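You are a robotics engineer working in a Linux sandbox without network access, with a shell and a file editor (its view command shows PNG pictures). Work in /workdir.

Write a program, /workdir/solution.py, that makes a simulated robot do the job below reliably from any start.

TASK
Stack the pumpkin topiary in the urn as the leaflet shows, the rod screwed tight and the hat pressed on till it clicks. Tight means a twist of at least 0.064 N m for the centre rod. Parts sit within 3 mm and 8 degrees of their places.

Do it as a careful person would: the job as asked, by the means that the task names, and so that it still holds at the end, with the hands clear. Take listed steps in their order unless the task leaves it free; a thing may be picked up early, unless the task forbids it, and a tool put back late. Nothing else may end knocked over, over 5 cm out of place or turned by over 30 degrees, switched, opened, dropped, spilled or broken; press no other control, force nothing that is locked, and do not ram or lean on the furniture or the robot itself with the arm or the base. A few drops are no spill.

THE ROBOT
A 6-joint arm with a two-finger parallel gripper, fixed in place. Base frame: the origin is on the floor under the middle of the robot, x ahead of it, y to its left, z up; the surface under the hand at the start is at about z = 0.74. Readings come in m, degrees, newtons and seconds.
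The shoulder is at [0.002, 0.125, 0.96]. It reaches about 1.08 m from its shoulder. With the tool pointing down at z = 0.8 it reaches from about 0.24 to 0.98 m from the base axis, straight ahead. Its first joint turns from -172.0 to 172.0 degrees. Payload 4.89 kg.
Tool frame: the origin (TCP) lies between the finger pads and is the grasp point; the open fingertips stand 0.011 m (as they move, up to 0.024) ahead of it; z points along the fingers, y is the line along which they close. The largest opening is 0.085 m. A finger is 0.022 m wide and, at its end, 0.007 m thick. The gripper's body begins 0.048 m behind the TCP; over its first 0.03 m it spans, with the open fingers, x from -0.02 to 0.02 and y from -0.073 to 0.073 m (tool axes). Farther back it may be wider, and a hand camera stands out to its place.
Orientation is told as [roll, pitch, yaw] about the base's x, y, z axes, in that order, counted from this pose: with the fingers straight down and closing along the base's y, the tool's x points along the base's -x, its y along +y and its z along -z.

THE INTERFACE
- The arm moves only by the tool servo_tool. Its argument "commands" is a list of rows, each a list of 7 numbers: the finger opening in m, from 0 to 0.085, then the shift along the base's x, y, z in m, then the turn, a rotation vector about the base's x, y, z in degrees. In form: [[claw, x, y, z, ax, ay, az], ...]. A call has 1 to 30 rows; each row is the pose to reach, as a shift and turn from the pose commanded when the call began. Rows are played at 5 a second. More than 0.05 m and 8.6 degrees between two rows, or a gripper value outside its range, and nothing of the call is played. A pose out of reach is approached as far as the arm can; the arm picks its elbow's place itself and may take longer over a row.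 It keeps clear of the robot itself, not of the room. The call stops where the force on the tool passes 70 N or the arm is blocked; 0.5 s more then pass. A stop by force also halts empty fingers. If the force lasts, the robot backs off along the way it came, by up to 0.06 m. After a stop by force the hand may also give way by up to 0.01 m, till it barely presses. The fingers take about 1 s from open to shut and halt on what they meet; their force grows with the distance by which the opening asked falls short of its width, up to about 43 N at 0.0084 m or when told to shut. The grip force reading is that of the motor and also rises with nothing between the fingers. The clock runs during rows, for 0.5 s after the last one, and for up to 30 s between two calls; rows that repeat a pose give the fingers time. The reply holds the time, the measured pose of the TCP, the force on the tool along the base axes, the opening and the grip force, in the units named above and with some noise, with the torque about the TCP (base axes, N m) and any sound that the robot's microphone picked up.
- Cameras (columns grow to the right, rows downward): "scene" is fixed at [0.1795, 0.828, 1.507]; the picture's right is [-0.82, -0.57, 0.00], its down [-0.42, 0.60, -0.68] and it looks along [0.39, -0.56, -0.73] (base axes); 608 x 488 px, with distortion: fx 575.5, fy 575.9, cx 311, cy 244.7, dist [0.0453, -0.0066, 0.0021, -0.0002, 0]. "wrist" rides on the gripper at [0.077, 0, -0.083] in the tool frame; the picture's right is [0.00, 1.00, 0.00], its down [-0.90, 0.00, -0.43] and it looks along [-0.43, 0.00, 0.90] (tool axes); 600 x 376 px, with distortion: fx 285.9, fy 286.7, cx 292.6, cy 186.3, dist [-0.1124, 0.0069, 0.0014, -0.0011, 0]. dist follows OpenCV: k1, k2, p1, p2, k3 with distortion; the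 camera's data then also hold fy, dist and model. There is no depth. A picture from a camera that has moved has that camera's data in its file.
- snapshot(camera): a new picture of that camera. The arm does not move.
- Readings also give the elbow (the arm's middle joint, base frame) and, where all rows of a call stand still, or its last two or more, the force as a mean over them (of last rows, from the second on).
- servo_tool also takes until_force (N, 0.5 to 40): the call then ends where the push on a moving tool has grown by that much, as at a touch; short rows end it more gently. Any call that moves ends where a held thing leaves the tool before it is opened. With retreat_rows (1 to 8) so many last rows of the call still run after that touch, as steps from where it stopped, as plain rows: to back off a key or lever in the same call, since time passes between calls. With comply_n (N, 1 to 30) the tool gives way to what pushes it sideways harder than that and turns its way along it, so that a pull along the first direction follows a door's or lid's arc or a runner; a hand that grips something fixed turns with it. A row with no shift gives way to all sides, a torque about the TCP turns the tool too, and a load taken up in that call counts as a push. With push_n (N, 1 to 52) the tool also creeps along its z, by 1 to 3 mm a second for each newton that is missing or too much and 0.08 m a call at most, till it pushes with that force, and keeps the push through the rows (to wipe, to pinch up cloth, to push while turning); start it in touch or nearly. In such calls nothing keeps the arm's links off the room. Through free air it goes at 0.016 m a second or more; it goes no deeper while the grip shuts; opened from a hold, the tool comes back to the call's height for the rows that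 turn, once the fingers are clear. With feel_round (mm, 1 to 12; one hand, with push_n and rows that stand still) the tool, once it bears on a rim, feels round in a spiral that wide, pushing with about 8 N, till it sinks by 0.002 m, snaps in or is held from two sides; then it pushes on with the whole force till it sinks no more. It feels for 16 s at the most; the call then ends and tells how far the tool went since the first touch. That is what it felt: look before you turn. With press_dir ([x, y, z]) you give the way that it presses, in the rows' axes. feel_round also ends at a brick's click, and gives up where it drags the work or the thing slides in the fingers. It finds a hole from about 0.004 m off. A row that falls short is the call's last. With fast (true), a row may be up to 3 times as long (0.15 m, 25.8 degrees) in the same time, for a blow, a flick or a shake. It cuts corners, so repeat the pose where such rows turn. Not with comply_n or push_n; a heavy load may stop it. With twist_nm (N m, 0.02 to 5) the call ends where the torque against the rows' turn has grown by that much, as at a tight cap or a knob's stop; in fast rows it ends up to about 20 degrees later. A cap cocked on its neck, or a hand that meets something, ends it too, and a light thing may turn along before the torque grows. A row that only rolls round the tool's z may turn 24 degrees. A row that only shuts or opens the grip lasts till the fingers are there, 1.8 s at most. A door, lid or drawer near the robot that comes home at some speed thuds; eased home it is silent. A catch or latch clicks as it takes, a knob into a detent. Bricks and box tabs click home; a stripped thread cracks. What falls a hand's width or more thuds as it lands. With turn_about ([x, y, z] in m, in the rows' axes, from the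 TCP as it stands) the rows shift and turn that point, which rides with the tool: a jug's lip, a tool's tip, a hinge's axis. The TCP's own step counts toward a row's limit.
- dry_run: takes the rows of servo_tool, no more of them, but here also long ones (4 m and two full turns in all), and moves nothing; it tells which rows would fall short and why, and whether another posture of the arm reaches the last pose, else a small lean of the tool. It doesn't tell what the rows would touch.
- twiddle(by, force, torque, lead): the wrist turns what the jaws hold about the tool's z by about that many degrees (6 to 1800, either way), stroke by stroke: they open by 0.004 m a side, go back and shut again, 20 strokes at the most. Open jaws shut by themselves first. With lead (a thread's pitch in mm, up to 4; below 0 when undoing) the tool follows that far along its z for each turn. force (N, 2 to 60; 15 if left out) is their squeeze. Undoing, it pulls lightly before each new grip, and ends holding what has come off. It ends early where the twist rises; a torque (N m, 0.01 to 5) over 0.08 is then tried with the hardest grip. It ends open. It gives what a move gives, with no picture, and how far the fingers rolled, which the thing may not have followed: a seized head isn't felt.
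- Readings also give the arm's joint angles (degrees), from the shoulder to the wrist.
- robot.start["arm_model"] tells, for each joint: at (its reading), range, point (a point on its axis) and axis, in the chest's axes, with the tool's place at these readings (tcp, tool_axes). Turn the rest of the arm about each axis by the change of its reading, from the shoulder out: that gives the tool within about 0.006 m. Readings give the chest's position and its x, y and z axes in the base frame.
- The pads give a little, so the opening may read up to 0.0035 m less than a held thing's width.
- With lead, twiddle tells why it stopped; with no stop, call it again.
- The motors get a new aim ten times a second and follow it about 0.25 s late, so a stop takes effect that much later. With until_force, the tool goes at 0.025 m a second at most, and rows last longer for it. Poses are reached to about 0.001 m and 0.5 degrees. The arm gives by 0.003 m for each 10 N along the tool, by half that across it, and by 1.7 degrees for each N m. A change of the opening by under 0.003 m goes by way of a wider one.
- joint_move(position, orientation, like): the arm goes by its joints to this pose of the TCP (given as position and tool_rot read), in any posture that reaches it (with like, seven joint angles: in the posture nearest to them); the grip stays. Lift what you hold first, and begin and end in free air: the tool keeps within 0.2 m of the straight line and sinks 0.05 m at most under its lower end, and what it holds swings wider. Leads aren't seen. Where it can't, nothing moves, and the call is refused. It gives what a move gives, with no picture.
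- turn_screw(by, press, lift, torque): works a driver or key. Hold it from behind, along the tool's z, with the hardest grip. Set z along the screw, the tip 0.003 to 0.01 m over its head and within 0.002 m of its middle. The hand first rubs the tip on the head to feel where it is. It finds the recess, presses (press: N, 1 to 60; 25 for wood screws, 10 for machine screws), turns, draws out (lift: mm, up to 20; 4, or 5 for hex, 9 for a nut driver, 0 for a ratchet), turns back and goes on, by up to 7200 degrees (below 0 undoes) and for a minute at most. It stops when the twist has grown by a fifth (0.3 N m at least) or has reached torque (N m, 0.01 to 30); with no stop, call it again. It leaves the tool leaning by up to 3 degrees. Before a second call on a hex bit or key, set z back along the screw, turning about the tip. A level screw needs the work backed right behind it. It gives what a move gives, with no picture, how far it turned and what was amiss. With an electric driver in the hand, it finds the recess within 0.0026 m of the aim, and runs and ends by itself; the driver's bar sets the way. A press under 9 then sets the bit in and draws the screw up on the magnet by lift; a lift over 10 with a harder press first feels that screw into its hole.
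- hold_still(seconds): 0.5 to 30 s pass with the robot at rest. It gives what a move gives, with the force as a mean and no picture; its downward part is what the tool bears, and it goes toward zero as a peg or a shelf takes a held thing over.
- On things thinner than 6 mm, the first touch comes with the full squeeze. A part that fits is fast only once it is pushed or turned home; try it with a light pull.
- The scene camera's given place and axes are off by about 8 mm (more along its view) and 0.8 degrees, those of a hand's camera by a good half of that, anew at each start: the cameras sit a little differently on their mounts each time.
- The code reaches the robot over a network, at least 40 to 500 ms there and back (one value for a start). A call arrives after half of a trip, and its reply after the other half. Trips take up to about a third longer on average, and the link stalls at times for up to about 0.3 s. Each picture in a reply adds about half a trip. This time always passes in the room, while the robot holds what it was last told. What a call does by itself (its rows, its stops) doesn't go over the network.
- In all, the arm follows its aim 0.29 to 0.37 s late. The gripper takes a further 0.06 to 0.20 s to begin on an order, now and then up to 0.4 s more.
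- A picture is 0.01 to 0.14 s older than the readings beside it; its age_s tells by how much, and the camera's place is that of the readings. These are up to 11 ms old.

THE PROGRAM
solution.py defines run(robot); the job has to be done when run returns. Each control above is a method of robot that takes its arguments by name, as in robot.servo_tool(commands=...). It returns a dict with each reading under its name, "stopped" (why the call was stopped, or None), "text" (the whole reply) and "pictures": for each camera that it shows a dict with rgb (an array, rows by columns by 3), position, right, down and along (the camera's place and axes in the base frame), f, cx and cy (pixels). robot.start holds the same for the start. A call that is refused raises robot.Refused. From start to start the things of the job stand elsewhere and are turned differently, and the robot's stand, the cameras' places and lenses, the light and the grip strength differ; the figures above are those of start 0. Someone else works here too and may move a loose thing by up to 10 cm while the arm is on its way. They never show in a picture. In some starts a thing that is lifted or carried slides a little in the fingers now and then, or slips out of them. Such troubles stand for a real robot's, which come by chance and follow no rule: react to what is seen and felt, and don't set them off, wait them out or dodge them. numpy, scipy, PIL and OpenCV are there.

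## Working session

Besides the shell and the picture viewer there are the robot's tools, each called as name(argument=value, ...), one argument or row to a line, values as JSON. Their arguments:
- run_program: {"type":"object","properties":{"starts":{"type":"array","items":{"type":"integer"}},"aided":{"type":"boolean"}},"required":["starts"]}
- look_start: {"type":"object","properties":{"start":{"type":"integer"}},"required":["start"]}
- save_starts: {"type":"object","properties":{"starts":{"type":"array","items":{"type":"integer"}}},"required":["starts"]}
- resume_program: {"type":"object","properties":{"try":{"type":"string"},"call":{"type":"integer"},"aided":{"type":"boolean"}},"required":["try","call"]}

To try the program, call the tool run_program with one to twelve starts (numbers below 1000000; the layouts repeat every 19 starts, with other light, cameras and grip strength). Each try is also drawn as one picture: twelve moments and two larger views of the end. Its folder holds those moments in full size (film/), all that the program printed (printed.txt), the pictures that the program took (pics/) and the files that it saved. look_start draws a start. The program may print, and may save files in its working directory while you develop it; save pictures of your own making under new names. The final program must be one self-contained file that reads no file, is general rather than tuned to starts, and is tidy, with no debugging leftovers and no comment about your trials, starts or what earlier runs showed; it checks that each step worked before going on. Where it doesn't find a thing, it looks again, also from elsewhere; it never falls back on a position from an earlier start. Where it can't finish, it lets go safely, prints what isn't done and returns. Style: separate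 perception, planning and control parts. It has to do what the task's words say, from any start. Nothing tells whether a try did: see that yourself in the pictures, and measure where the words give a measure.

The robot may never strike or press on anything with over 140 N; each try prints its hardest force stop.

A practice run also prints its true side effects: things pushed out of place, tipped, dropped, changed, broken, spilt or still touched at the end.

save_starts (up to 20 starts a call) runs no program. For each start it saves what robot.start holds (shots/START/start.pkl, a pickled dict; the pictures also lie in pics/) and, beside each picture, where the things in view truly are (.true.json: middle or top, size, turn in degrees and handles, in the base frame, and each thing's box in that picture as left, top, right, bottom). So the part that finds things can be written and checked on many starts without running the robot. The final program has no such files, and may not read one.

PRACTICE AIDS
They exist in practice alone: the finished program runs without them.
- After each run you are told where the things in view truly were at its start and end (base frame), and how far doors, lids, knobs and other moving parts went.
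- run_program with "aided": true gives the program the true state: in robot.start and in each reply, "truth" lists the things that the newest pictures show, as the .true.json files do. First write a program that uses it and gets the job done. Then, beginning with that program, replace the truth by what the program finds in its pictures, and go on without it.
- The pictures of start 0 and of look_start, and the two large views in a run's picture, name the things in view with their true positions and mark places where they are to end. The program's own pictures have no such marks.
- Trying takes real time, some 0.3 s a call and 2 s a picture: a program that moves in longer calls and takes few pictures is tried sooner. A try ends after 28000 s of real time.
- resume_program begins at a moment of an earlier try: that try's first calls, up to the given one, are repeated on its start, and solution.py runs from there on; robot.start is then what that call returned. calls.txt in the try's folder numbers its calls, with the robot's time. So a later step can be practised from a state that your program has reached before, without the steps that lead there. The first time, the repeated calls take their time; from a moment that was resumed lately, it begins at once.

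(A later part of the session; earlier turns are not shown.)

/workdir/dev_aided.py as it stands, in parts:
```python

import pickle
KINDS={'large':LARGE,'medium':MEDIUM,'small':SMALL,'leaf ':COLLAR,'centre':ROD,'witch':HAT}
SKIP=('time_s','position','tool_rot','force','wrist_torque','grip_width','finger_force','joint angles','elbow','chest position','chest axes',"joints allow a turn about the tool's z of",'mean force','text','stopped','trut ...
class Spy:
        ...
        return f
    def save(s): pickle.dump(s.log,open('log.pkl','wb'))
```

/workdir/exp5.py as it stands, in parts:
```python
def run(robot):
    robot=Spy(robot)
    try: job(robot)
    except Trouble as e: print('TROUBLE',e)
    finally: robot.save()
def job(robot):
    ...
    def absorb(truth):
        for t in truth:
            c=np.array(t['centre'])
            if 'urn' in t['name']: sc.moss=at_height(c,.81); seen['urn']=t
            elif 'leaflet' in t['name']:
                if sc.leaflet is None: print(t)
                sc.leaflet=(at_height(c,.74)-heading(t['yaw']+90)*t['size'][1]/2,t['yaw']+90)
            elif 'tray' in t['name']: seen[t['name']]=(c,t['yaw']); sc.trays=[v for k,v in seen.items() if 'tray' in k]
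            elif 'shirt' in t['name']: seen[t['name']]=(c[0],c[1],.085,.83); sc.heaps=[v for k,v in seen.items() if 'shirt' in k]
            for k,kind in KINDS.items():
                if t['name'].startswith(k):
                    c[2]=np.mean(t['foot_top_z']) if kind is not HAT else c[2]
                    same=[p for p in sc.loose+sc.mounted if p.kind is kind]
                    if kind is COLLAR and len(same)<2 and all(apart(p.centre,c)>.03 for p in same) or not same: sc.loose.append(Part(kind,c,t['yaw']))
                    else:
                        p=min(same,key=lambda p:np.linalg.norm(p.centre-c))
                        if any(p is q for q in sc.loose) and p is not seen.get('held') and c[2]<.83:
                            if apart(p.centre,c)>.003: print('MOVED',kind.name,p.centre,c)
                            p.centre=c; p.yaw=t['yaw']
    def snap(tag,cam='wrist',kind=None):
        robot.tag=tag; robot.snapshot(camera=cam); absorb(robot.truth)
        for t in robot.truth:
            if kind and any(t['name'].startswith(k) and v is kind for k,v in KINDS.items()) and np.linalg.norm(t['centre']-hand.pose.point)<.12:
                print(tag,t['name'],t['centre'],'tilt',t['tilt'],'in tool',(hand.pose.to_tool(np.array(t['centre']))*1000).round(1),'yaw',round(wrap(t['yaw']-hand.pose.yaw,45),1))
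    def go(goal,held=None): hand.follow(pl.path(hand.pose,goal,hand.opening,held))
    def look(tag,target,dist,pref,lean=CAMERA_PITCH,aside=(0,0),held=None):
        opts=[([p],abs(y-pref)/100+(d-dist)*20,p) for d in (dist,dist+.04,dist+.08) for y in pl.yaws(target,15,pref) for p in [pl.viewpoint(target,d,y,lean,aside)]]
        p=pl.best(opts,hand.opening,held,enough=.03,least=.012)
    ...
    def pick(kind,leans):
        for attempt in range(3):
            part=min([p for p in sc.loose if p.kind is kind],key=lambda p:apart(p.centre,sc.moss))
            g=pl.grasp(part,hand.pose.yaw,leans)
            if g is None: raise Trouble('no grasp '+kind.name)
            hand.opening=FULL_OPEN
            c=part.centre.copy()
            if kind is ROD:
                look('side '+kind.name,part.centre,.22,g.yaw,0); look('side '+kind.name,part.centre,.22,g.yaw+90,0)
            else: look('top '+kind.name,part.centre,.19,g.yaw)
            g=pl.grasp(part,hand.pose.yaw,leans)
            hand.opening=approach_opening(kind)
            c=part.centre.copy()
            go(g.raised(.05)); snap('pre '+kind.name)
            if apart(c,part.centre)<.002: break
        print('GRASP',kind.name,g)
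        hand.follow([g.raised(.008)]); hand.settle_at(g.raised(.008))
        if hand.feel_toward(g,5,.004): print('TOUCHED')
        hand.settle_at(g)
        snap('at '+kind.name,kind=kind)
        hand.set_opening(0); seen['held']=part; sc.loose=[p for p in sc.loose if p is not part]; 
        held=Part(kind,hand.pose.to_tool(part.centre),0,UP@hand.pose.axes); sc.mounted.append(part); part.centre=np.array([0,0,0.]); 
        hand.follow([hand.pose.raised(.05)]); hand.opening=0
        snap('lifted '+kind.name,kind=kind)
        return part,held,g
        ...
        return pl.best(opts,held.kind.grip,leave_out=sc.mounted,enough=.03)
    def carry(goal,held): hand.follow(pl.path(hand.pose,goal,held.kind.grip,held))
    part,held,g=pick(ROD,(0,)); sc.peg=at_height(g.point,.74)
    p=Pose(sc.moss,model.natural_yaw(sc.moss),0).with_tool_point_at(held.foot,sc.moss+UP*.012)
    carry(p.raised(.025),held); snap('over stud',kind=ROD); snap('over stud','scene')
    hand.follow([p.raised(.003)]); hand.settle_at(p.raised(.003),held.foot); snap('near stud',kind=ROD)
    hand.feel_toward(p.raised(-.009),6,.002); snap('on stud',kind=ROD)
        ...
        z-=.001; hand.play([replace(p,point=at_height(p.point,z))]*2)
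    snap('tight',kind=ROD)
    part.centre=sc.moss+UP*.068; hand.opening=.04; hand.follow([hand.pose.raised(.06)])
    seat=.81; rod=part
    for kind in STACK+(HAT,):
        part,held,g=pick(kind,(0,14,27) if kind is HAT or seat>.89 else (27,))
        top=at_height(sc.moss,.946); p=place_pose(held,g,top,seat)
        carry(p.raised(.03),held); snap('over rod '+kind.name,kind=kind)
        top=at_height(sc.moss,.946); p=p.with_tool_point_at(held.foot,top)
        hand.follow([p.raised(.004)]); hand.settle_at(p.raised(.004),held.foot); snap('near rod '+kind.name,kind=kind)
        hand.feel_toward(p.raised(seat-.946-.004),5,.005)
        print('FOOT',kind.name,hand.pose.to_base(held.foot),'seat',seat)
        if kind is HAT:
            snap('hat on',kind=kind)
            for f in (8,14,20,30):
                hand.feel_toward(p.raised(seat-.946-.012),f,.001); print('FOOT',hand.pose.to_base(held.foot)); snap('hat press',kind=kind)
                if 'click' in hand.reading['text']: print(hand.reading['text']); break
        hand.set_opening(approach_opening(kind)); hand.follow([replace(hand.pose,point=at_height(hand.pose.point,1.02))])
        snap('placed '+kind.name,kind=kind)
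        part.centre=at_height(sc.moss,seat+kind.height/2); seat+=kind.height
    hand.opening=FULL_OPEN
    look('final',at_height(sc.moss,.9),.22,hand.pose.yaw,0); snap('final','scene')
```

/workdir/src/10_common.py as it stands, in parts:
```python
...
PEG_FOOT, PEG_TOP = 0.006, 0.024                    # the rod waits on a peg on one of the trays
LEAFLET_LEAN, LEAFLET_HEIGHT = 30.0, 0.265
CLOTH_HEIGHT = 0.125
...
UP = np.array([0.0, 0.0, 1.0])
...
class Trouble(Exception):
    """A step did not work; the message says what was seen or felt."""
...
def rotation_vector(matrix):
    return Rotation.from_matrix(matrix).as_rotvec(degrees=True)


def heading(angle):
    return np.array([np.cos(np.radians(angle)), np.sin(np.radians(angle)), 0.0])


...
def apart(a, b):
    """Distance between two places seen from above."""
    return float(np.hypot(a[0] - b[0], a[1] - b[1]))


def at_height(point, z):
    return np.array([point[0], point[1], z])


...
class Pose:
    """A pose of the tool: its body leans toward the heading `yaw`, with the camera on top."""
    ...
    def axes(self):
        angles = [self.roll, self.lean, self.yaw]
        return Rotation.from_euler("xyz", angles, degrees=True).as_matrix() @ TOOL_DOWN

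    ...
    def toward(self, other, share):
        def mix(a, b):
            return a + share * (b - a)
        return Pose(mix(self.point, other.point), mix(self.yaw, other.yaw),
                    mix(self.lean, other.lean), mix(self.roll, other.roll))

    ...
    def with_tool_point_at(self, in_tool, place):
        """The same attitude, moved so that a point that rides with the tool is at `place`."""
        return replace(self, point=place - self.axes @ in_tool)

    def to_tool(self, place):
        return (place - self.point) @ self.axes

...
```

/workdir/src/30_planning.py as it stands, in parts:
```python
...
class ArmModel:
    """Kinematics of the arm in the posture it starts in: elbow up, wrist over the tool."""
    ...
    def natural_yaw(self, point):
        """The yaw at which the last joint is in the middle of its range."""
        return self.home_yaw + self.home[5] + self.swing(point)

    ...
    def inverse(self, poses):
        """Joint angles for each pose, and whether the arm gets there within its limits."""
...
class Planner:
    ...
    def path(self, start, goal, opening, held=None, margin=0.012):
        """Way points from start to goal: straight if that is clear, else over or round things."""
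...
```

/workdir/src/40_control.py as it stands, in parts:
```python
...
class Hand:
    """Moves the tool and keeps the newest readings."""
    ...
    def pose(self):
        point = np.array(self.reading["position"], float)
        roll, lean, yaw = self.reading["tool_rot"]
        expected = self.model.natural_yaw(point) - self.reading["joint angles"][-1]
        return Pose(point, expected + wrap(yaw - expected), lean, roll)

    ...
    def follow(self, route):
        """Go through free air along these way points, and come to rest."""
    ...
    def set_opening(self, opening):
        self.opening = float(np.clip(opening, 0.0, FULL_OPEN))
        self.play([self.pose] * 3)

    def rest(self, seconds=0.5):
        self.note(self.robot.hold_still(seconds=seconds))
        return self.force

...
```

```bash
cd /workdir; grep -v '^   \. servo.*[0-9]  $' runs/008_start0/printed.txt | cut -c1-170 | sed -e 's/: the force on the tool.*aske*//' -e 's/bored pumpkin//' | grep -v '^hat press\|^near' | head -70
```

```text
{'name': 'topiary leaflet', 'centre': [0.854, 0.255, 0.873], 'size': [0.42, 0.193, 0.265], 'yaw': -87.0, 'tilt': 0, 'foot_top_z': [0.74, 1.005]}
GRASP centre rod Pose(point=array([0.635, 0.415, 0.86 ]), yaw=np.float64(-44.99999999999999), lean=0, roll=0.0)
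at centre rod centre rod [0.635, 0.415, 0.814] tilt 0 in tool [-0.1  0.1 45.6] yaw -0.0
lifted centre rod centre rod [0.636, 0.414, 0.864] tilt 0 in tool [-0.5 -0.2 45.6] yaw 0.0
over stud centre rod [0.598, 0.268, 0.915] tilt 0 in tool [-0.   0.3 45.6] yaw -0.5
   . servo 67.3 [0.5982, 0.2684, 0.9297] [0.1, 0.1, 8.4] F [1.4, 0.7, 0.6] g 0.0114 43.4 stopped in row 7 
on stud centre rod [0.598, 0.268, 0.884] tilt 0 in tool [ 0.2 -0.4 45.7] yaw 0.6
ROD FOOT [0.59814207 0.26879228 0.81610069]
   . twidd 96.8 [0.5984, 0.2681, 0.9289] [-0.2, 0.3, 8.7] F [-0.1, 0.18, -0.08] g 0.0185 0.0  {'fingers rolled': 360.0, 'strokes': 4}
   . twidd 128.5 [0.5985, 0.2685, 0.9276] [-0.3, 0.5, 8.6] F [-0.09, 0.03, 0.19] g 0.0185 0.0  {'fingers rolled': 360.0, 'strokes': 4}
   . twidd 160.2 [0.5975, 0.2684, 0.9267] [-0.2, 0.0, 8.2] F [-0.16, 0.0, 0.1] g 0.0185 0.1  {'fingers rolled': 360.0, 'strokes': 4}
   . twidd 191.5 [0.5985, 0.2683, 0.9256] [-0.1, 0.5, 8.5] F [-0.19, 0.03, 0.04] g 0.0185 0.0  {'fingers rolled': 360.0, 'strokes': 4}
   . twidd 222.6 [0.5983, 0.2686, 0.925] [-0.2, 0.4, 8.6] F [-0.02, 0.3, 0.09] g 0.0185 0.0  {'fingers rolled': 360.0, 'strokes': 4}
   . twidd 260.8 [0.5981, 0.268, 0.9243] [-0.1, 0.5, 11.5] F [0.03, 0.0, 0.01] g 0.0185 0.1 the twist at the wrist rose to the torque asked for {'fingers rolled': 331.0, 
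tight centre rod [0.598, 0.268, 0.878] tilt 0 in tool [-0.3  0.1 46.3] yaw 0.5
GRASP orange pumpkin Pose(point=array([0.391498  , 0.29312148, 0.76909808]), yaw=np.float64(13.999999999999993), lean=27, roll=0.0)
at orange pumpkin large  [0.387, 0.292, 0.76] tilt 0 in tool [-0.9  0.3 10.1] yaw -0.4
lifted orange pumpkin large  [0.387, 0.292, 0.809] tilt 0 in tool [-0.7 -0.  10.3] yaw -0.4
over rod orange pumpkin large  [0.597, 0.268, 0.997] tilt 0 in tool [-0.5  0.5 10.5] yaw -0.8
   . servo 298.8 [0.6021, 0.2687, 0.8395] [0.0, 27.0, -1.1] F [-0.2, 0.6, 2.2] g 0.0567 42.1 stopped in row 29 
FOOT orange pumpkin [0.59830074 0.26894157 0.80979264] seat 0.81
GRASP leaf collar Pose(point=array([0.62088431, 0.47159945, 0.77043341]), yaw=np.float64(-16.0), lean=27, roll=0.0)
at leaf collar leaf collar [0.616, 0.473, 0.748] tilt 0 in tool [-5.3 -0.6 22.6] yaw -0.2
MOVED leaf collar [0.535  0.598  0.7445] [0.616  0.474  0.7985]
lifted leaf collar leaf collar [0.616, 0.474, 0.798] tilt 0 in tool [-5.3  0.1 22.9] yaw -0.2
MOVED leaf collar [0.616  0.474  0.7985] [0.535  0.598  0.7445]
over rod leaf collar leaf collar [0.599, 0.269, 0.979] tilt 0 in tool [-5.7  0.4 22.6] yaw -1.0
   . servo 343.1 [0.604, 0.2688, 0.8767] [-0.3, 27.0, -1.1] F [0.0, 0.0, 0.5] g 0.0468 42.5 stopped in row 21 
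FOOT leaf collar [0.59836039 0.26816561 0.84994178] seat 0.8500000000000001
GRASP white pumpkin Pose(point=array([0.56175268, 0.10541876, 0.77198941]), yaw=np.float64(-59.0), lean=27, roll=0.0)
at white pumpkin medium  [0.559, 0.11, 0.761] tilt 0 in tool [ 0.3 -0.7 11.7] yaw -0.2
lifted white pumpkin medium  [0.559, 0.109, 0.811] tilt 0 in tool [ 0.   0.1 10.9] yaw -0.2
over rod white pumpkin medium  [0.599, 0.269, 0.994] tilt 0 in tool [ 0.  -0.2 11.3] yaw 0.1
   . servo 384.5 [0.6016, 0.2652, 0.8849] [0.1, 27.1, -46.1] F [-1.0, 0.9, 0.7] g 0.0484 39.1 stopped in row 19 
FOOT white pumpkin [0.5973312  0.26895275 0.85739647] seat 0.8590000000000001
GRASP leaf collar Pose(point=array([0.53499546, 0.59800409, 0.76389782]), yaw=np.float64(-42.00000000000001), lean=0, roll=0.0)
at leaf collar leaf collar [0.535, 0.598, 0.744] tilt 0 in tool [-0.7  0.  20.1] yaw 0.0
lifted leaf collar leaf collar [0.535, 0.598, 0.794] tilt 0 in tool [-0.8  0.1 19.4] yaw 0.0
over rod leaf collar leaf collar [0.598, 0.268, 0.981] tilt 1 in tool [-0.2  0.1 20. ] yaw -0.2
   . servo 424.8 [0.5981, 0.2692, 0.9182] [0.1, 0.0, -45.9] F [0.1, -0.1, 0.9] g 0.0468 42.1 stopped in row 13 
FOOT leaf collar [0.59866001 0.26873591 0.89420248] seat 0.8940000000000001
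GRASP purple pumpkin Pose(point=array([0.661     , 0.119     , 0.77606034]), yaw=np.float64(-47.000000000000014), lean=0, roll=0.0)
at purple pumpkin small  [0.661, 0.119, 0.759] tilt 0 in tool [-0.6 -0.3 16.2] yaw 0.0
lifted purple pumpkin small  [0.662, 0.118, 0.809] tilt 0 in tool [-0.3  0.3 15.9] yaw 0.0
over rod purple pumpkin small  [0.598, 0.268, 0.992] tilt 0 in tool [-0.2  0.1 15.7] yaw 0.1
   . servo 461.4 [0.5978, 0.2675, 0.934] [0.0, 0.3, -46.1] F [-0.2, 0.0, 0.2] g 0.041 42.7 stopped in row 11 
FOOT purple pumpkin [0.59754394 0.26758767 0.90269957] seat 0.9030000000000001
placed purple pumpkin small  [0.598, 0.268, 0.918] tilt 0 in tool [ -0.6   0.7 102.2] yaw 0.1
GRASP witch hat Pose(point=array([0.401     , 0.508     , 0.76897704]), yaw=np.float64(-47.25), lean=0, roll=0.0)
at witch hat witch hat [0.401, 0.508, 0.768] tilt 0 in tool [-0.1 -0.2  1.4] yaw 11.3
lifted witch hat witch hat [0.402, 0.508, 0.818] tilt 0 in tool [-0.8  0.   2. ] yaw 11.3
over rod witch hat witch hat [0.598, 0.268, 1.001] tilt 0 in tool [0.3 0.  4. ] yaw 13.3
   . servo 493.2 [0.5976, 0.268, 0.966] [0.3, -0.2, -45.8] F [3.3, 0.9, 0.1] g 0.0312 42.9 stopped in row 5 {'heard'
FOOT witch hat [0.59769022 0.26804888 0.93659933] seat 0.9330000000000002
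hat on witch hat [0.598, 0.268, 0.962] tilt 0 in tool [-0.3  0.3  4. ] yaw 12.8
   . servo 495.8 [0.5979, 0.2682, 0.966] [0.2, -0.1, -45.9] F [1.2, 0.7, 0.4] g 0.0312 42.9 stopped in row 6 
FOOT [0.59791775 0.26824986 0.9365992 ]
   . servo 499.0 [0.598, 0.2682, 0.966] [0.1, -0.1, -46.0] F [0.4, 0.1, 0.3] g 0.0312 43.1 stopped in row 9 
FOOT [0.59798092 0.26821419 0.93659916]
   . servo 502.8 [0.5986, 0.2684, 0.9663] [-0.2, -0.1, -46.0] F [-1.1, 0.1, 1.2] g 0.0312 42.5 stopped in row 12 
FOOT [0.59847019 0.26830725 0.93689958]
   . servo 507.4 [0.5985, 0.2684, 0.966] [0.4, -0.5, -46.0] F [-0.9, 0.2, 0.2] g 0.0312 42.1 stopped in row 16 
FOOT [0.59873424 0.26837348 0.93660009]
placed witch hat witch hat [0.598, 0.268, 0.962] tilt 0 in tool [-0.4  1.4 58.2] yaw 13.0
```

View /workdir/runs/008_start0/film.png

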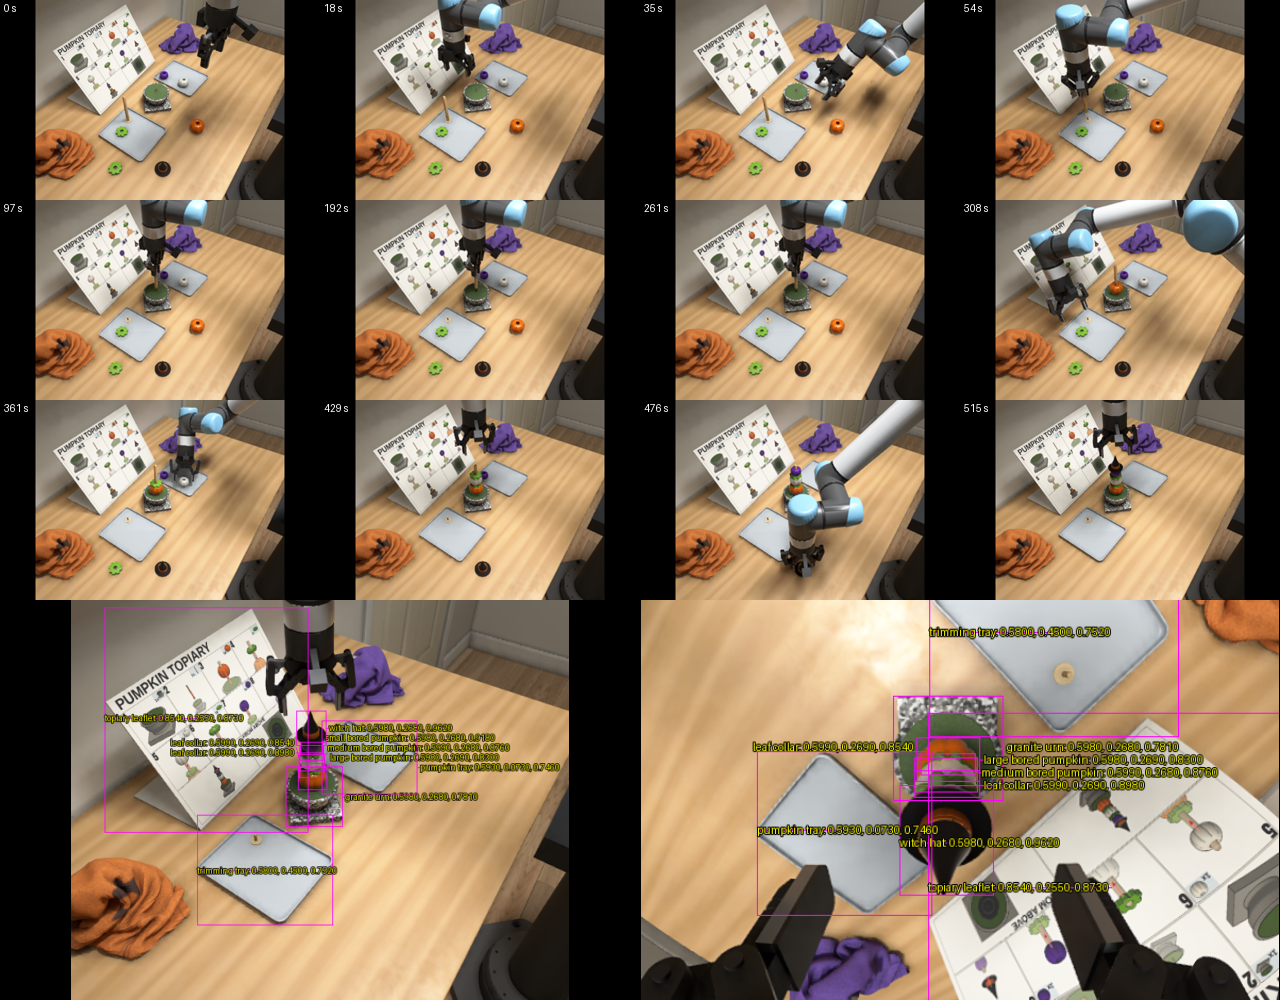

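```bash
cd /workdir; python3 - <<'EOF'
s=open('dev_aided.py').read()
s=s.replace("import pickle\n","import pickle,builtins,traceback\n_LOG=[]\ndef print(*a):\n    _LOG.append(' '.join(str(x) for x in a))\n")
s=s.replace("def save(s): pickle.dump(s.log,open('log.pkl','wb'))","def save(s): pickle.dump(s.log,open('log.pkl','wb')); open('log.txt','w').write('\\n'.join(_LOG)+'\\n')")
open('dev_aided.py','w').write(s)
s=open('exp5.py').read()
s=s.replace("except Trouble as e: print('TROUBLE',e)","except Trouble as e: print('TROUBLE',e); builtins.print(e)")
s=s.replace("        for t in truth:\n            c=np.array(t['centre'])\n","        for t in truth:\n            c=np.array(t['centre'])\n            if t['name'].startswith('leaf ') and (c[2]>.76 or seen.get('holding')): continue\n")
s=s.replace("if 'urn' in t['name']: sc.moss=","if 'urn' in t['name']:\n                if sc.moss is not None and apart(c,sc.moss)>.002: print('MOVED urn',sc.moss,c)\n                sc.moss=")
s=s.replace("hand.set_opening(0); seen['held']=part;","hand.set_opening(0); seen['held']=part; seen['holding']=1;")
s=s.replace("        for attempt in range(3):\n            part=min","        seen['holding']=0\n        for attempt in range(3):\n            part=min")
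s=s.replace("    def carry(goal,held): hand.follow(pl.path(hand.pose,goal,held.kind.grip,held))","""    def carry(goal,held):
        try: hand.follow(pl.path(hand.pose,goal,held.kind.grip,held))
        except Trouble:
            print(hand.reading['text']); hand.rest(2); snap('lost',kind=held.kind); snap('lost','scene'); raise
        if hand.width<held.kind.grip-.006: snap('lost',kind=held.kind); snap('lost','scene'); raise Trouble('lost '+held.kind.name)""")
s=s.replace("""            for f in (8,14,20,30):
                hand""","""            for f in (8,14,20,30):
                if 'heard' in hand.reading: break
                hand""")
s=s.replace("        top=at_height(sc.moss,.946); p=p.with_tool_point_at(held.foot,top)\n","""        for t in robot.truth:
            if any(t['name'].startswith(k) and v is kind for k,v in KINDS.items()) and t['centre'][2]>.95:
                c=hand.pose.to_tool(np.array(t['centre']))
                if np.linalg.norm(c-held.centre)>.002: print('SLID',kind.name,(c-held.centre).round(4),t['tilt']); held.centre=c
        top=at_height(sc.moss,.946); p=p.with_tool_point_at(held.foot,top)
""")
open('exp5.py','w').write(s)
s=open('src/10_common.py').read()
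s=s.replace("LEAFLET_LEAN, LEAFLET_HEIGHT = 30.0","LEAFLET_LEAN, LEAFLET_HEIGHT = 30.0")
open('src/10_common.py','w').write(s)
EOF
cat src/10_common.py src/30_planning.py src/40_control.py dev_aided.py exp5.py > solution.py; cp solution.py aided_v1.py
```

```text
(no output)
```

run_program(
  starts=[1,2,3,4,5,6],
  aided=true,
)

```text
start 1: the program ran to its end; ended at 260 s after 60 calls; force stops 0; side effects: none; picture: runs/009_start1/film.png
truly, at the start (base frame, m): granite urn middle [0.249, -0.553, 0.781], turned -60.0 degrees; large bored pumpkin middle [0.122, -0.604, 0.764], turned -82.0 degrees; leaf collar middle [0.315, -0.724, 0.744], turned 64.0 degrees; medium bored pumpkin middle [-0.076, -0.597, 0.757], turned -6.0 degrees; leaf collar middle [0.434, -0.661, 0.748], turned 47.0 degrees; small bored pumpkin middle [0.132, -0.722, 0.759], turned 113.0 degrees; centre rod middle [0.415, -0.735, 0.814], turned -180.0 degrees; witch hat middle [0.222, -0.786, 0.768], turned -56.0 degrees; pumpkin tray middle [0.07, -0.68, 0.746], turned -180.0 degrees
truly, at the end (base frame, m): granite urn middle [0.249, -0.553, 0.781], turned -60.0 degrees; large bored pumpkin middle [0.122, -0.604, 0.764], turned -82.0 degrees; leaf collar middle [0.315, -0.724, 0.744], turned 64.0 degrees; medium bored pumpkin middle [-0.076, -0.597, 0.757], turned -6.0 degrees; leaf collar middle [0.434, -0.661, 0.748], turned 47.0 degrees; small bored pumpkin middle [0.132, -0.722, 0.759], turned 113.0 degrees; centre rod middle [0.249, -0.553, 0.878], turned -129.0 degrees; witch hat middle [0.222, -0.786, 0.768], turned -56.0 degrees; pumpkin tray middle [0.07, -0.68, 0.746], turned -180.0 degrees; purple t-shirt middle [-0.155, -0.832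, 0.776], its own corners (two of the hem, then the upper outer ends) [[-0.075, -0.832, 0.742], [-0.148, -0.843, 0.742], [-0.202, -0.74, 0.741], [-0.1, -0.915, 0.741]], the middle of its top edge [-0.237, -0.819, 0.745], 19% lying open; topiary leaflet middle [0.217, -0.951, 0.873], turned -178.0 degrees; trimming tray middle [0.45, -0.68, 0.752], turned -180.0 degrees
the arm did not get to where it was sent

start 2: the program ran to its end; ended at 243 s after 55 calls; force stops 0; side effects: none; picture: runs/009_start2/film.png
truly, at the start (base frame, m): granite urn middle [0.221, -0.591, 0.781], turned 179.0 degrees; large bored pumpkin middle [0.01, -0.422, 0.76], turned -150.0 degrees; leaf collar middle [0.508, -0.541, 0.744], turned -100.0 degrees; medium bored pumpkin middle [0.154, -0.755, 0.757], turned 117.0 degrees; leaf collar middle [0.268, -0.736, 0.744], turned 67.0 degrees; small bored pumpkin middle [-0.121, -0.51, 0.755], turned 46.0 degrees; centre rod middle [0.365, -0.685, 0.814], turned -180.0 degrees; witch hat middle [0.397, -0.609, 0.772], turned 33.0 degrees; trimming tray middle [0.4, -0.63, 0.752], turned -180.0 degrees
truly, at the end (base frame, m): granite urn middle [0.221, -0.591, 0.781], turned 179.0 degrees; large bored pumpkin middle [0.01, -0.422, 0.76], turned -150.0 degrees; leaf collar middle [0.508, -0.541, 0.744], turned -100.0 degrees; medium bored pumpkin middle [0.154, -0.755, 0.757], turned 117.0 degrees; leaf collar middle [0.268, -0.736, 0.744], turned 67.0 degrees; small bored pumpkin middle [-0.121, -0.51, 0.755], turned 46.0 degrees; centre rod middle [0.221, -0.591, 0.878], turned -131.0 degrees; witch hat middle [0.397, -0.609, 0.772], turned 32.0 degrees; pumpkin tray middle [0.009, -0.637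, 0.746], turned 178.0 degrees; purple t-shirt middle [-0.205, -0.782, 0.776], its own corners (two of the hem, then the upper outer ends) [[-0.125, -0.782, 0.742], [-0.198, -0.793, 0.742], [-0.252, -0.69, 0.741], [-0.15, -0.865, 0.741]], the middle of its top edge [-0.287, -0.769, 0.745], 19% lying open
the arm did not get to where it was sent

start 3: the program ran to its end; ended at 510 s after 221 calls; force stops 0; side effects: none; picture: runs/009_start3/film.png
truly, at the start (base frame, m): granite urn middle [0.308, -0.552, 0.781], turned -119.0 degrees; large bored pumpkin middle [0.125, -0.824, 0.76], turned -125.0 degrees; leaf collar middle [0.328, -0.812, 0.744], turned 176.0 degrees; medium bored pumpkin middle [0.108, -0.435, 0.757], turned -63.0 degrees; leaf collar middle [0.285, -0.667, 0.744], turned 91.0 degrees; small bored pumpkin middle [0.25, -0.809, 0.755], turned 68.0 degrees; centre rod middle [0.456, -0.729, 0.814], turned 173.0 degrees; witch hat middle [0.477, -0.63, 0.772], turned -151.0 degrees
truly, at the end (base frame, m): granite urn middle [0.308, -0.552, 0.781], turned -119.0 degrees; large bored pumpkin middle [0.308, -0.552, 0.83], turned -79.0 degrees; leaf collar middle [0.307, -0.552, 0.898], turned -164.0 degrees; medium bored pumpkin middle [0.308, -0.552, 0.876], turned -75.0 degrees; leaf collar middle [0.307, -0.552, 0.854], turned 105.0 degrees; small bored pumpkin middle [0.308, -0.552, 0.918], turned 61.0 degrees; witch hat middle [0.308, -0.552, 0.962], turned -152.0 degrees; trimming tray middle [0.498, -0.679, 0.752], turned 173.0 degrees; pumpkin tray middle [0.12, -0.68, 0.746], turned 180.0 degrees

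start 4: the program ran to its end; ended at 452 s after 214 calls; force stops 0; side effects: none; picture: runs/009_start4/film.png
truly, at the start (base frame, m): granite urn middle [0.807, 0.121, 0.781], turned -171.0 degrees; large bored pumpkin middle [1.05, 0.027, 0.76], turned 169.0 degrees; leaf collar middle [0.642, 0.01, 0.744], turned 40.0 degrees; medium bored pumpkin middle [0.979, -0.034, 0.761], turned -6.0 degrees; leaf collar middle [0.7, -0.045, 0.744], turned 20.0 degrees; small bored pumpkin middle [0.808, -0.135, 0.755], turned -67.0 degrees; centre rod middle [0.721, 0.247, 0.814], turned -45.0 degrees; witch hat middle [0.602, 0.249, 0.772], turned 57.0 degrees; orange t-shirt middle [0.604, 0.497, 0.776], its own corners (two of the hem, then the upper outer ends) [[0.659, 0.44, 0.742], [0.601, 0.484, 0.742], [0.635, 0.596, 0.741], [0.583, 0.4, 0.741]], the middle of its top edge [0.554, 0.564, 0.745], 20% lying open; trimming tray middle [0.658, 0.233, 0.752], turned -45.0 degrees
truly, at the end (base frame, m): granite urn middle [0.807, 0.12, 0.781], turned -171.0 degrees; large bored pumpkin middle [0.808, 0.12, 0.83], turned -170.0 degrees; leaf collar middle [0.808, 0.121, 0.898], turned 54.0 degrees; medium bored pumpkin middle [0.807, 0.12, 0.876], turned 10.0 degrees; leaf collar middle [0.807, 0.12, 0.854], turned 9.0 degrees; witch hat middle [0.807, 0.12, 0.962], turned 76.0 degrees; trimming tray middle [0.658, 0.233, 0.752], turned -45.0 degrees; topiary leaflet middle [0.991, 0.312, 0.873], turned -43.0 degrees; pumpkin tray middle [0.926, -0.035, 0.746], turned -45.0 degrees

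start 5: the program ran to its end; ended at 490 s after 217 calls; force stops 0; side effects: none; picture: runs/009_start5/film.png
truly, at the start (base frame, m): granite urn middle [0.352, -0.608, 0.781], turned -178.0 degrees; large bored pumpkin middle [0.326, -0.435, 0.76], turned 129.0 degrees; leaf collar middle [0.55, -0.764, 0.744], turned -179.0 degrees; medium bored pumpkin middle [0.209, -0.583, 0.761], turned -23.0 degrees; leaf collar middle [0.437, -0.505, 0.744], turned -102.0 degrees; small bored pumpkin middle [0.165, -0.704, 0.759], turned 30.0 degrees; centre rod middle [0.53, -0.672, 0.814], turned 175.0 degrees; witch hat middle [0.415, -0.756, 0.768], turned 124.0 degrees
truly, at the end (base frame, m): granite urn middle [0.352, -0.608, 0.781], turned -178.0 degrees; large bored pumpkin middle [0.352, -0.608, 0.83], turned 145.0 degrees; leaf collar middle [0.352, -0.608, 0.898], turned -178.0 degrees; medium bored pumpkin middle [0.352, -0.608, 0.876], turned -43.0 degrees; leaf collar middle [0.352, -0.607, 0.854], turned -94.0 degrees; witch hat middle [0.352, -0.608, 0.962], turned 137.0 degrees; pumpkin tray middle [0.16, -0.626, 0.746], turned -164.0 degrees; trimming tray middle [0.569, -0.62, 0.752], turned 175.0 degrees; topiary leaflet middle [0.433, -0.916, 0.873], turned 178.0 degrees

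start 6: the program ran to its end; ended at 456 s after 210 calls; force stops 0; side effects: none; picture: runs/009_start6/film.png
truly, at the start (base frame, m): granite urn middle [0.66, 0.241, 0.781], turned 87.0 degrees; large bored pumpkin middle [0.77, -0.005, 0.76], turned -89.0 degrees; leaf collar middle [0.55, 0.24, 0.744], turned 120.0 degrees; medium bored pumpkin middle [0.76, 0.133, 0.757], turned 23.0 degrees; leaf collar middle [0.544, 0.516, 0.744], turned 93.0 degrees; small bored pumpkin middle [0.549, 0.164, 0.755], turned 42.0 degrees; centre rod middle [0.69, 0.374, 0.814], turned -89.0 degrees; witch hat middle [0.692, 0.448, 0.772], turned -18.0 degrees
truly, at the end (base frame, m): granite urn middle [0.659, 0.243, 0.781], turned 85.0 degrees; large bored pumpkin middle [0.659, 0.244, 0.83], turned -50.0 degrees; leaf collar middle [0.659, 0.243, 0.854], turned 130.0 degrees; medium bored pumpkin middle [0.659, 0.243, 0.876], turned 40.0 degrees; leaf collar middle [0.659, 0.243, 0.898], turned 85.0 degrees; small bored pumpkin middle [0.659, 0.243, 0.918], turned 39.0 degrees; witch hat middle [0.659, 0.243, 0.962], turned -28.0 degrees; topiary leaflet middle [0.917, 0.213, 0.873], turned -89.0 degrees; trimming tray middle [0.634, 0.408, 0.752], turned -89.0 degrees; pumpkin tray middle [0.63, 0.02, 0.746], turned -90.0 degrees
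```

```bash
cd /workdir; for s in 1 2; do tail -4 runs/009_start$s/log.txt | cut -c1-420; done; grep -h "MOVED\|SLID\|TOUCHED\|no view\|leant" runs/009*/log.txt | cut -c1-200; for s in 3 4 5 6; do echo "== $s"; grep "^over\|^on stud\|FOOT\|heard" runs/009_start$s/log.txt | sed -e 's/\[[^]]*\] tilt/tilt/' -e 's/bored pumpkin//' -e 's/.*F \[/F [/' -e 's/FOOT.*\[.* \(.*\)\] seat/z \1/'| cut -c1-110 | awk '{printf "%s; ", $0} END{print ""}' | sed -e 's/over rod//g' -e 's/in tool//g' -e 's/0000000000[0-9]*//g'; done
```

```text
tight centre rod [0.249, -0.553, 0.878] tilt 0 in tool [ 0.5  0.1 45.1] yaw 0.5
   . servo 255.5 [0.2469, -0.5535, 0.9842] [-0.1, -0.5, -84.5] F [0.2, 0.0, 0.1] g 0.0404 0.1  
   . servo 260.2 [0.0933, -0.6067, 0.9835] [0.1, 25.3, -170.2] F [-0.2, 0.3, 0.0] g 0.0853 0.1  {'out of reach, approached as far as the arm can': "row 15 (row 15: the arm would meet the robot's body; short by 0.003 m and 2.0 degrees)"}
TROUBLE the arm did not get to where it was sent
tight centre rod [0.221, -0.591, 0.878] tilt 0 in tool [ 0.   0.5 46.5] yaw 0.8
   . servo 239.8 [0.2211, -0.5903, 0.9845] [0.0, -0.2, -86.8] F [0.8, 0.3, -0.1] g 0.0406 0.1  
   . servo 243.4 [0.0003, -0.4536, 0.9404] [-0.1, 25.4, -104.9] F [0.0, 0.5, -0.8] g 0.0855 0.0  {'out of reach, approached as far as the arm can': "row 11 (row 11: the arm would meet the robot's body; short by 0.013 m and 0.0 degrees)"}
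TROUBLE the arm did not get to where it was sent
MOVED orange pumpkin [ 0.326 -0.435  0.76 ] [ 0.31  -0.347  0.76 ]
MOVED urn [0.66  0.241 0.81 ] [0.659 0.243 0.781]
== 3
over stud centre rod tilt 0  [ 0.3 -0.6 45.8] yaw -11.5; on stud centre rod tilt 0  [-0.2  0.2 46.2] yaw -11.7; ROD FOOT [ 0.30814135 -0.55153195  0.81620012];  orange pumpkin large  tilt 0  [-0.7  0.2 10. ] yaw 0.2; z 0.87611722 0.81;  leaf collar leaf collar tilt 1  [-6.7 -0.3 21.6] yaw -0.9; z  0.85;  white pumpkin medium  tilt 0  [ 0.5  0.5 11.3] yaw -1.0; z 0.85841658 0.859;  leaf collar leaf collar tilt 0  [-0.9  0.2 19.7] yaw 0.1; z 0.89419926 0.894;  purple pumpkin small  tilt 0  [-0.2  0.  10.8] yaw -0.1; z 0.90319577 0.903;  witch hat witch hat tilt 0  [-1.3  0.2  0.2] yaw 11.4; F [2.0, 0.1, -0.1] g 0.0308 42.0 stopped in row 5: the force on the tool changed by as much as was aske {'hear; z 0.93440084 0.933; 
== 4
over stud centre rod tilt 0  [ 0.4 -0.5 45.5] yaw 11.1; on stud centre rod tilt 0  [ 0.3  0.3 45.5] yaw 11.7; ROD FOOT [0.80693258 0.12014133 0.81590206];  orange pumpkin large  tilt 0  [-0.1 -0.1 10. ] yaw 0.1; z  0.81;  leaf collar leaf collar tilt 0  [-6.1 -0.5 21.7] yaw -0.3; z 0.85003495 0.85;  white pumpkin medium  tilt 0  [-5.2 -0.  17.8] yaw -0.2; z 0.85888387 0.859;  leaf collar leaf collar tilt 1  [ 1.2 -0.4 20.1] yaw -0.7; z 0.89410014 0.894;  purple pumpkin small  tilt 1  [-0.6  0.1 10.9] yaw -0.2; z 0.90290228 0.903;  witch hat witch hat tilt 0  [1.  0.  1.5] yaw -21.9; F [0.3, 0.4, 0.8] g 0.0311 35.7 stopped in row 5: the force on the tool changed by as much as was aske {'heard; z  0.933; 
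== 5
over stud centre rod tilt 1  [ 0.2  0.3 45.3] yaw -12.0; on stud centre rod tilt 0  [ 0.1  0.  45.8] yaw -11.9; ROD FOOT [ 0.3524481  -0.60716794  0.81620414];  orange pumpkin large  tilt 1  [ 1.1  0.1 10.9] yaw 0.9; z 0.80912388 0.81;  leaf collar leaf collar tilt 0  [-5.6 -0.2 21.6] yaw 0.2; z 0.87598359 0.85;  white pumpkin medium  tilt 0  [ 1.   0.3 11.4] yaw -0.1; z 0.85877083 0.859;  leaf collar leaf collar tilt 1  [-0.3  0.2 20. ] yaw 0.1; z 0.89420386 0.894;  purple pumpkin small  tilt 1  [-1.3  0.  11.4] yaw 11.2; z 0.90289855 0.903;  witch hat witch hat tilt 0  [0.6 0.2 0.8] yaw -0.1; F [0.5, 0.5, -2.2] g 0.0311 37.3 stopped in row 5: the force on the tool changed by as much as was aske {'hear; z  0.933; 
== 6
over stud centre rod tilt 0  [ 0.6  0.2 46.8] yaw 0.2; on stud centre rod tilt 0  [ 1.2  0.3 46.4] yaw 0.2; ROD FOOT [0.66033713 0.24146466 0.81620282];  orange pumpkin large  tilt 0  [ 0.2 -0.6 10.6] yaw 0.2; z 0.80977646 0.81;  leaf collar leaf collar tilt 0  [-5.4  0.3 22.5] yaw -0.3; z 0.85001186 0.85;  white pumpkin medium  tilt 1  [ 0.7  0.4 12.4] yaw 0.0; z 0.85883082 0.859;  leaf collar leaf collar tilt 0  [-0.9 -0.1 19.8] yaw -0.2; z  0.894;  purple pumpkin small  tilt 1  [ 0.4 -0.2 11.3] yaw 0.1; z 0.90279763 0.903;  witch hat witch hat tilt 0  [-0.4 -0.7  2. ] yaw -22.3; F [0.9, -0.2, -0.8] g 0.0313 38.0 stopped in row 5: the force on the tool changed by as much as was aske {'hea; z 0.93440008 0.933; 
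```

```bash
cd /workdir
grep -B3 "^FOOT orange" runs/009_start3/log.txt | cut -c1-150; grep -B3 "^FOOT leaf" runs/009_start5/log.txt | head -4| cut -c1-150; grep -B3 -A3 "MOVED" runs/009_start5/log.txt | cut -c1-130; grep -h "lifted\|^near stud\|tight" runs/009_start6/log.txt | head -3
cat > exp6.py <<'EOF'

def run(robot):
    model=ArmModel(robot.start); hand=Hand(robot,model); st=hand.pose
    first=True
    for az in (-125,-110,-100,-90,-75):
      for z in (.77,.95,1.08):
        line=''
        for dy,ln in ((0,0),(0,27),(90,27),(-90,27),(150,27)):
          line+=' '
          for r in (.32,.38,.44,.5,.6,.7):
            pt=heading(az)*r+z*UP; p=Pose(pt,model.natural_yaw(pt)+dy,ln)
            q,ok=model.inverse([p])
            rows=[[.085,*(m.point-st.point),*rotation_vector(m.axes@st.axes.T)] for m in (st.toward(p,.5),p)]
            t=robot.dry_run(commands=np.array(rows).tolist())
            if first: print(t); first=False
            line+='x' if not ok[0] else 'B' if 'body' in t['text'] else 'o' if 'short by' in t['text'] else '.'
            if 'body' in t['text'] and z==.95 and dy==0 and ln==0: last=(q.round(),t['text'])
        print(az,z,line)
    print(last)
EOF
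cat src/10_common.py src/30_planning.py src/40_control.py exp6.py > solution.py
```

```text
   . servo 299.1 [0.3037, -0.5491, 0.9803] [0.5, 27.2, 151.1] F [0.0, 0.3, 0.0] g 0.0568 41.6  
near rod orange pumpkin large bored pumpkin [0.308, -0.551, 0.971] tilt 0 in tool [-0.1 -0.5 10.4] yaw -0.1
   . servo 304.1 [0.3048, -0.5486, 0.9052] [0.5, 27.4, 151.0] F [-2.2, -2.8, -0.9] g 0.0568 41.1 stopped in row 18: the force on the tool changed by a
FOOT orange pumpkin [ 0.3082362  -0.55137386  0.87611722] seat 0.81
   . servo 325.7 [0.3557, -0.6078, 0.9767] [0.0, 27.3, 2.4] F [0.6, 0.0, -0.1] g 0.0467 37.1  
near rod leaf collar leaf collar [0.351, -0.608, 0.955] tilt 0 in tool [-5.8 -0.  21.4] yaw -0.4
   . servo 330.2 [0.3569, -0.6086, 0.9023] [0.3, 26.8, 2.0] F [-0.6, 2.9, -1.9] g 0.0467 36.9 stopped in row 17: the force on the tool changed by as m
FOOT leaf collar [ 0.35182192 -0.6084011   0.87598359] seat 0.8500000000000001
   . servo 255.3 [0.3517, -0.6055, 0.9827] [0.0, -0.4, -76.9] F [0.6, -0.8, 1.0] g 0.0406 0.1  
   . servo 257.9 [0.3122, -0.469, 0.8425] [-0.2, 25.6, -111.2] F [0.4, 0.2, -0.1] g 0.0853 0.1  
   . servo 259.9 [0.3268, -0.4393, 0.8198] [0.0, 27.1, -96.0] F [0.1, 0.4, -0.2] g 0.0711 0.0  
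MOVED orange pumpkin [ 0.326 -0.435  0.76 ] [ 0.31  -0.347  0.76 ]
   . servo 261.9 [0.3079, -0.3803, 0.8435] [0.0, 25.4, -95.0] F [0.2, 0.5, 0.4] g 0.0853 0.1  
   . servo 263.9 [0.3086, -0.3518, 0.8188] [0.1, 27.1, -95.0] F [-0.6, 0.1, -0.1] g 0.0712 0.0  
GRASP orange pumpkin Pose(point=array([ 0.30959597, -0.35161806,  0.76909808]), yaw=np.float64(-95.0), lean=27, roll=0.0)
lifted centre rod centre rod [0.69, 0.373, 0.865] tilt 0 in tool [ 0.4  0.1 45.8] yaw 0.0
near stud centre rod [0.66, 0.241, 0.893] tilt 0 in tool [ 0.7  0.4 46.1] yaw 0.2
tight centre rod [0.659, 0.243, 0.878] tilt 0 in tool [ 0.1  0.4 46.6] yaw 0.7
```

run_program(
  starts=[1],
)

```text
start 1: the program ran to its end; ended at 90 s after 450 calls; force stops 0; side effects: none; picture: runs/010_start1/film.png
truly, at the start (base frame, m): granite urn middle [0.249, -0.553, 0.781], turned -60.0 degrees; large bored pumpkin middle [0.122, -0.604, 0.764], turned -82.0 degrees; leaf collar middle [0.315, -0.724, 0.744], turned 64.0 degrees; medium bored pumpkin middle [-0.076, -0.597, 0.757], turned -6.0 degrees; leaf collar middle [0.434, -0.661, 0.748], turned 47.0 degrees; small bored pumpkin middle [0.132, -0.722, 0.759], turned 113.0 degrees; centre rod middle [0.415, -0.735, 0.814], turned -180.0 degrees; witch hat middle [0.222, -0.786, 0.768], turned -56.0 degrees; pumpkin tray middle [0.07, -0.68, 0.746], turned -180.0 degrees
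truly, at the end (base frame, m): granite urn middle [0.249, -0.553, 0.781], turned -60.0 degrees; large bored pumpkin middle [0.122, -0.604, 0.764], turned -82.0 degrees; leaf collar middle [0.315, -0.724, 0.744], turned 64.0 degrees; medium bored pumpkin middle [-0.076, -0.597, 0.757], turned -6.0 degrees; leaf collar middle [0.434, -0.661, 0.748], turned 47.0 degrees; small bored pumpkin middle [0.132, -0.722, 0.759], turned 113.0 degrees; centre rod middle [0.415, -0.735, 0.814], turned -180.0 degrees; witch hat middle [0.222, -0.786, 0.768], turned -56.0 degrees; pumpkin tray middle [0.07, -0.68, 0.746], turned -180.0 degrees
{'stopped': None, 'text': "would fall short: row 1, 2 (row 1: the arm would meet the robot's body; short by 0.142 m and 44.0 degrees; no clear posture reaches the last pose from here; it does with the tool turned by [8.0, -13.0, 0.0] degrees about the base axes)", 'would fall short': "row 1, 2 (row 1: the arm would meet the robot's body; short by 0.142 m and 44.0 degrees; no clear posture reaches the last pose from here; it does with the tool turned by [8.0, -13.0, 0.0] degrees about the base axes)", 'pictures': {}}
-125 0.77  BBBBBB BBBBBB BBBBBB xxBBBB BBBBBB
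-125 0.95  BBBBBB BBBBBB BBBBBB xxBBBB BBBBBB
-125 1.08  BBBBBB BBBBBx BBBBBB xxBBBB BBBBBB
-110 0.77  BBBBBB BBBBBB BBBBBB BBBBBB BBBBBB
-110 0.95  BBBBBB BBBBBB BBBBBB BBBBBB BBBBBB
-110 1.08  BBBBBB BBBBBx BBBBBB BBBBBB BBBBBB
-100 0.77  BBBBBB BBBBB. BBB... BBBBBB xBBB..
-100 0.95  BBBBBB BBBBB. BB.... BBBBBB BBB.B.
-100 1.08  BBBBBB BBBBBx BB.... BBBBBB BBBB.B
-90 0.77  BBBB.. BBB... ...... BBBBBo xB....
-90 0.95  BBB... BBBB.. ...... BBBBoB .BB...
-90 1.08  BBB... BB.B.. ...... BBBBoo .BB...
-75 0.77  B..... ...... ...... oBBooo x.....
-75 0.95  B..... ...... ...... oBBooo ......
-75 1.08  B..... B..... ...... oBBooo ......
(array([[-111.,  -25.,  138.,  113.,   90.,   -9.]]), "would fall short: row 2 (row 2: the arm would meet the robot's body; short by 0.037 m and 19.0 degrees; no clear posture reaches the last pose from here; it does with the tool turned by [3.0, 15.0, 0.0] degrees about the base axes)")
```

```bash
cd /workdir; cat > exp6.py <<'EOF'
import re,pickle
def run(robot):
    model=ArmModel(robot.start); hand=Hand(robot,model)
    pt=heading(-60)*.55+1.08*UP
    hand.follow([Pose(pt,model.natural_yaw(pt))]); st=hand.pose
    out=[]
    for sgn in (-1,):
     for z in (.77,.9,1.08):
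      for dy,ln in ((0,0),(90,0),(-90,0),(0,27),(90,27),(-90,27),(150,27),(-150,27)):
          line=''
          for r in (.35,.42,.5,.6,.7,.8):
            ps=[]
            for az in np.linspace(-60,-147,30):
                pt=heading(az)*r+z*UP; ps.append(Pose(pt,model.natural_yaw(pt)+dy,ln))
            q,ok=model.inverse(ps)
            rows=[[.085,*(m.point-st.point),*np.array(rotation_vector(m.axes@st.axes.T))] for m in ps]
            rows=[[.085,*(m.point-st.point),*(rotation_vector(m.axes@st.axes.T))] for m in ps]
            try: t=robot.dry_run(commands=np.array(rows).tolist())['text']
            except robot.Refused as e: line+='  ref'; continue
            m=re.search(r'\(row (\d+)',t)
            k=int(m.group(1))-1 if m else None
            out.append((z,dy,ln,r,q,ok,t,[p.point for p in ps]))
            line+='    -' if k is None else ' %4d'%q[k,0] if 'body' in t else '    o'
          print(z,dy,ln,line)
    pickle.dump(out,open('map.pkl','wb'))
    pt=heading(-60)*.62+1.15*UP
    hand.follow([Pose(pt,-60,0),Pose(pt,-60,70)]); robot.snapshot(camera='wrist')
    hand.follow([Pose(pt,-60,105)]); robot.snapshot(camera='wrist')
EOF
cat src/10_common.py src/30_planning.py src/40_control.py exp6.py > solution.py
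```

```text
(no output)
```

run_program(
  starts=[1],
)

```text
start 1: the program ran to its end; ended at 38 s after 149 calls; force stops 0; side effects: none; picture: runs/011_start1/film.png
truly, at the start (base frame, m): granite urn middle [0.249, -0.553, 0.781], turned -60.0 degrees; large bored pumpkin middle [0.122, -0.604, 0.764], turned -82.0 degrees; leaf collar middle [0.315, -0.724, 0.744], turned 64.0 degrees; medium bored pumpkin middle [-0.076, -0.597, 0.757], turned -6.0 degrees; leaf collar middle [0.434, -0.661, 0.748], turned 47.0 degrees; small bored pumpkin middle [0.132, -0.722, 0.759], turned 113.0 degrees; centre rod middle [0.415, -0.735, 0.814], turned -180.0 degrees; witch hat middle [0.222, -0.786, 0.768], turned -56.0 degrees; pumpkin tray middle [0.07, -0.68, 0.746], turned -180.0 degrees
truly, at the end (base frame, m): granite urn middle [0.249, -0.553, 0.781], turned -60.0 degrees; large bored pumpkin middle [0.122, -0.604, 0.764], turned -82.0 degrees; leaf collar middle [0.315, -0.724, 0.744], turned 64.0 degrees; medium bored pumpkin middle [-0.076, -0.597, 0.757], turned -6.0 degrees; small bored pumpkin middle [0.132, -0.722, 0.759], turned 113.0 degrees; witch hat middle [0.222, -0.786, 0.768], turned -56.0 degrees
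0.77 0 0  -108 -113 -109 -114 -123    -
0.77 90 0  -108 -113 -109 -114 -123    -
0.77 -90 0  -108 -113 -109 -114 -123    -
0.77 0 27  -112 -110 -115 -123    -    o
0.77 90 27  -112 -110 -114 -118    -    -
0.77 -90 27  -114 -110 -111 -113 -120    -
0.77 150 27   -82 -107 -110 -116 -123    -
0.77 -150 27  -113 -108 -109 -114    o    o
0.9 0 0  -110 -110 -115 -111 -114    -
0.9 90 0  -110 -110 -115 -111 -114    -
0.9 -90 0  -110 -110 -115 -111 -114    -
0.9 0 27  -117 -116 -109 -114    -    o
0.9 90 27  -109 -116 -111 -112 -120    -
0.9 -90 27  -114 -107 -117 -110 -115 -123
0.9 150 27  -114 -107 -115 -110 -114 -121
0.9 -150 27  -116 -111 -109 -114 -113    o
1.08 0 0  -110 -108 -115 -114 -111    o
1.08 90 0  -110 -108 -115 -114 -111    o
1.08 -90 0  -110 -108 -115 -114 -111    o
1.08 0 27  -117 -116 -112 -114    o    o
1.08 90 27  -106 -116 -117 -110 -114    o
1.08 -90 27  -114 -107 -117 -116 -112 -117
1.08 150 27  -114 -107 -112 -116 -108 -116
1.08 -150 27  -135 -111 -106 -117 -110    o
```

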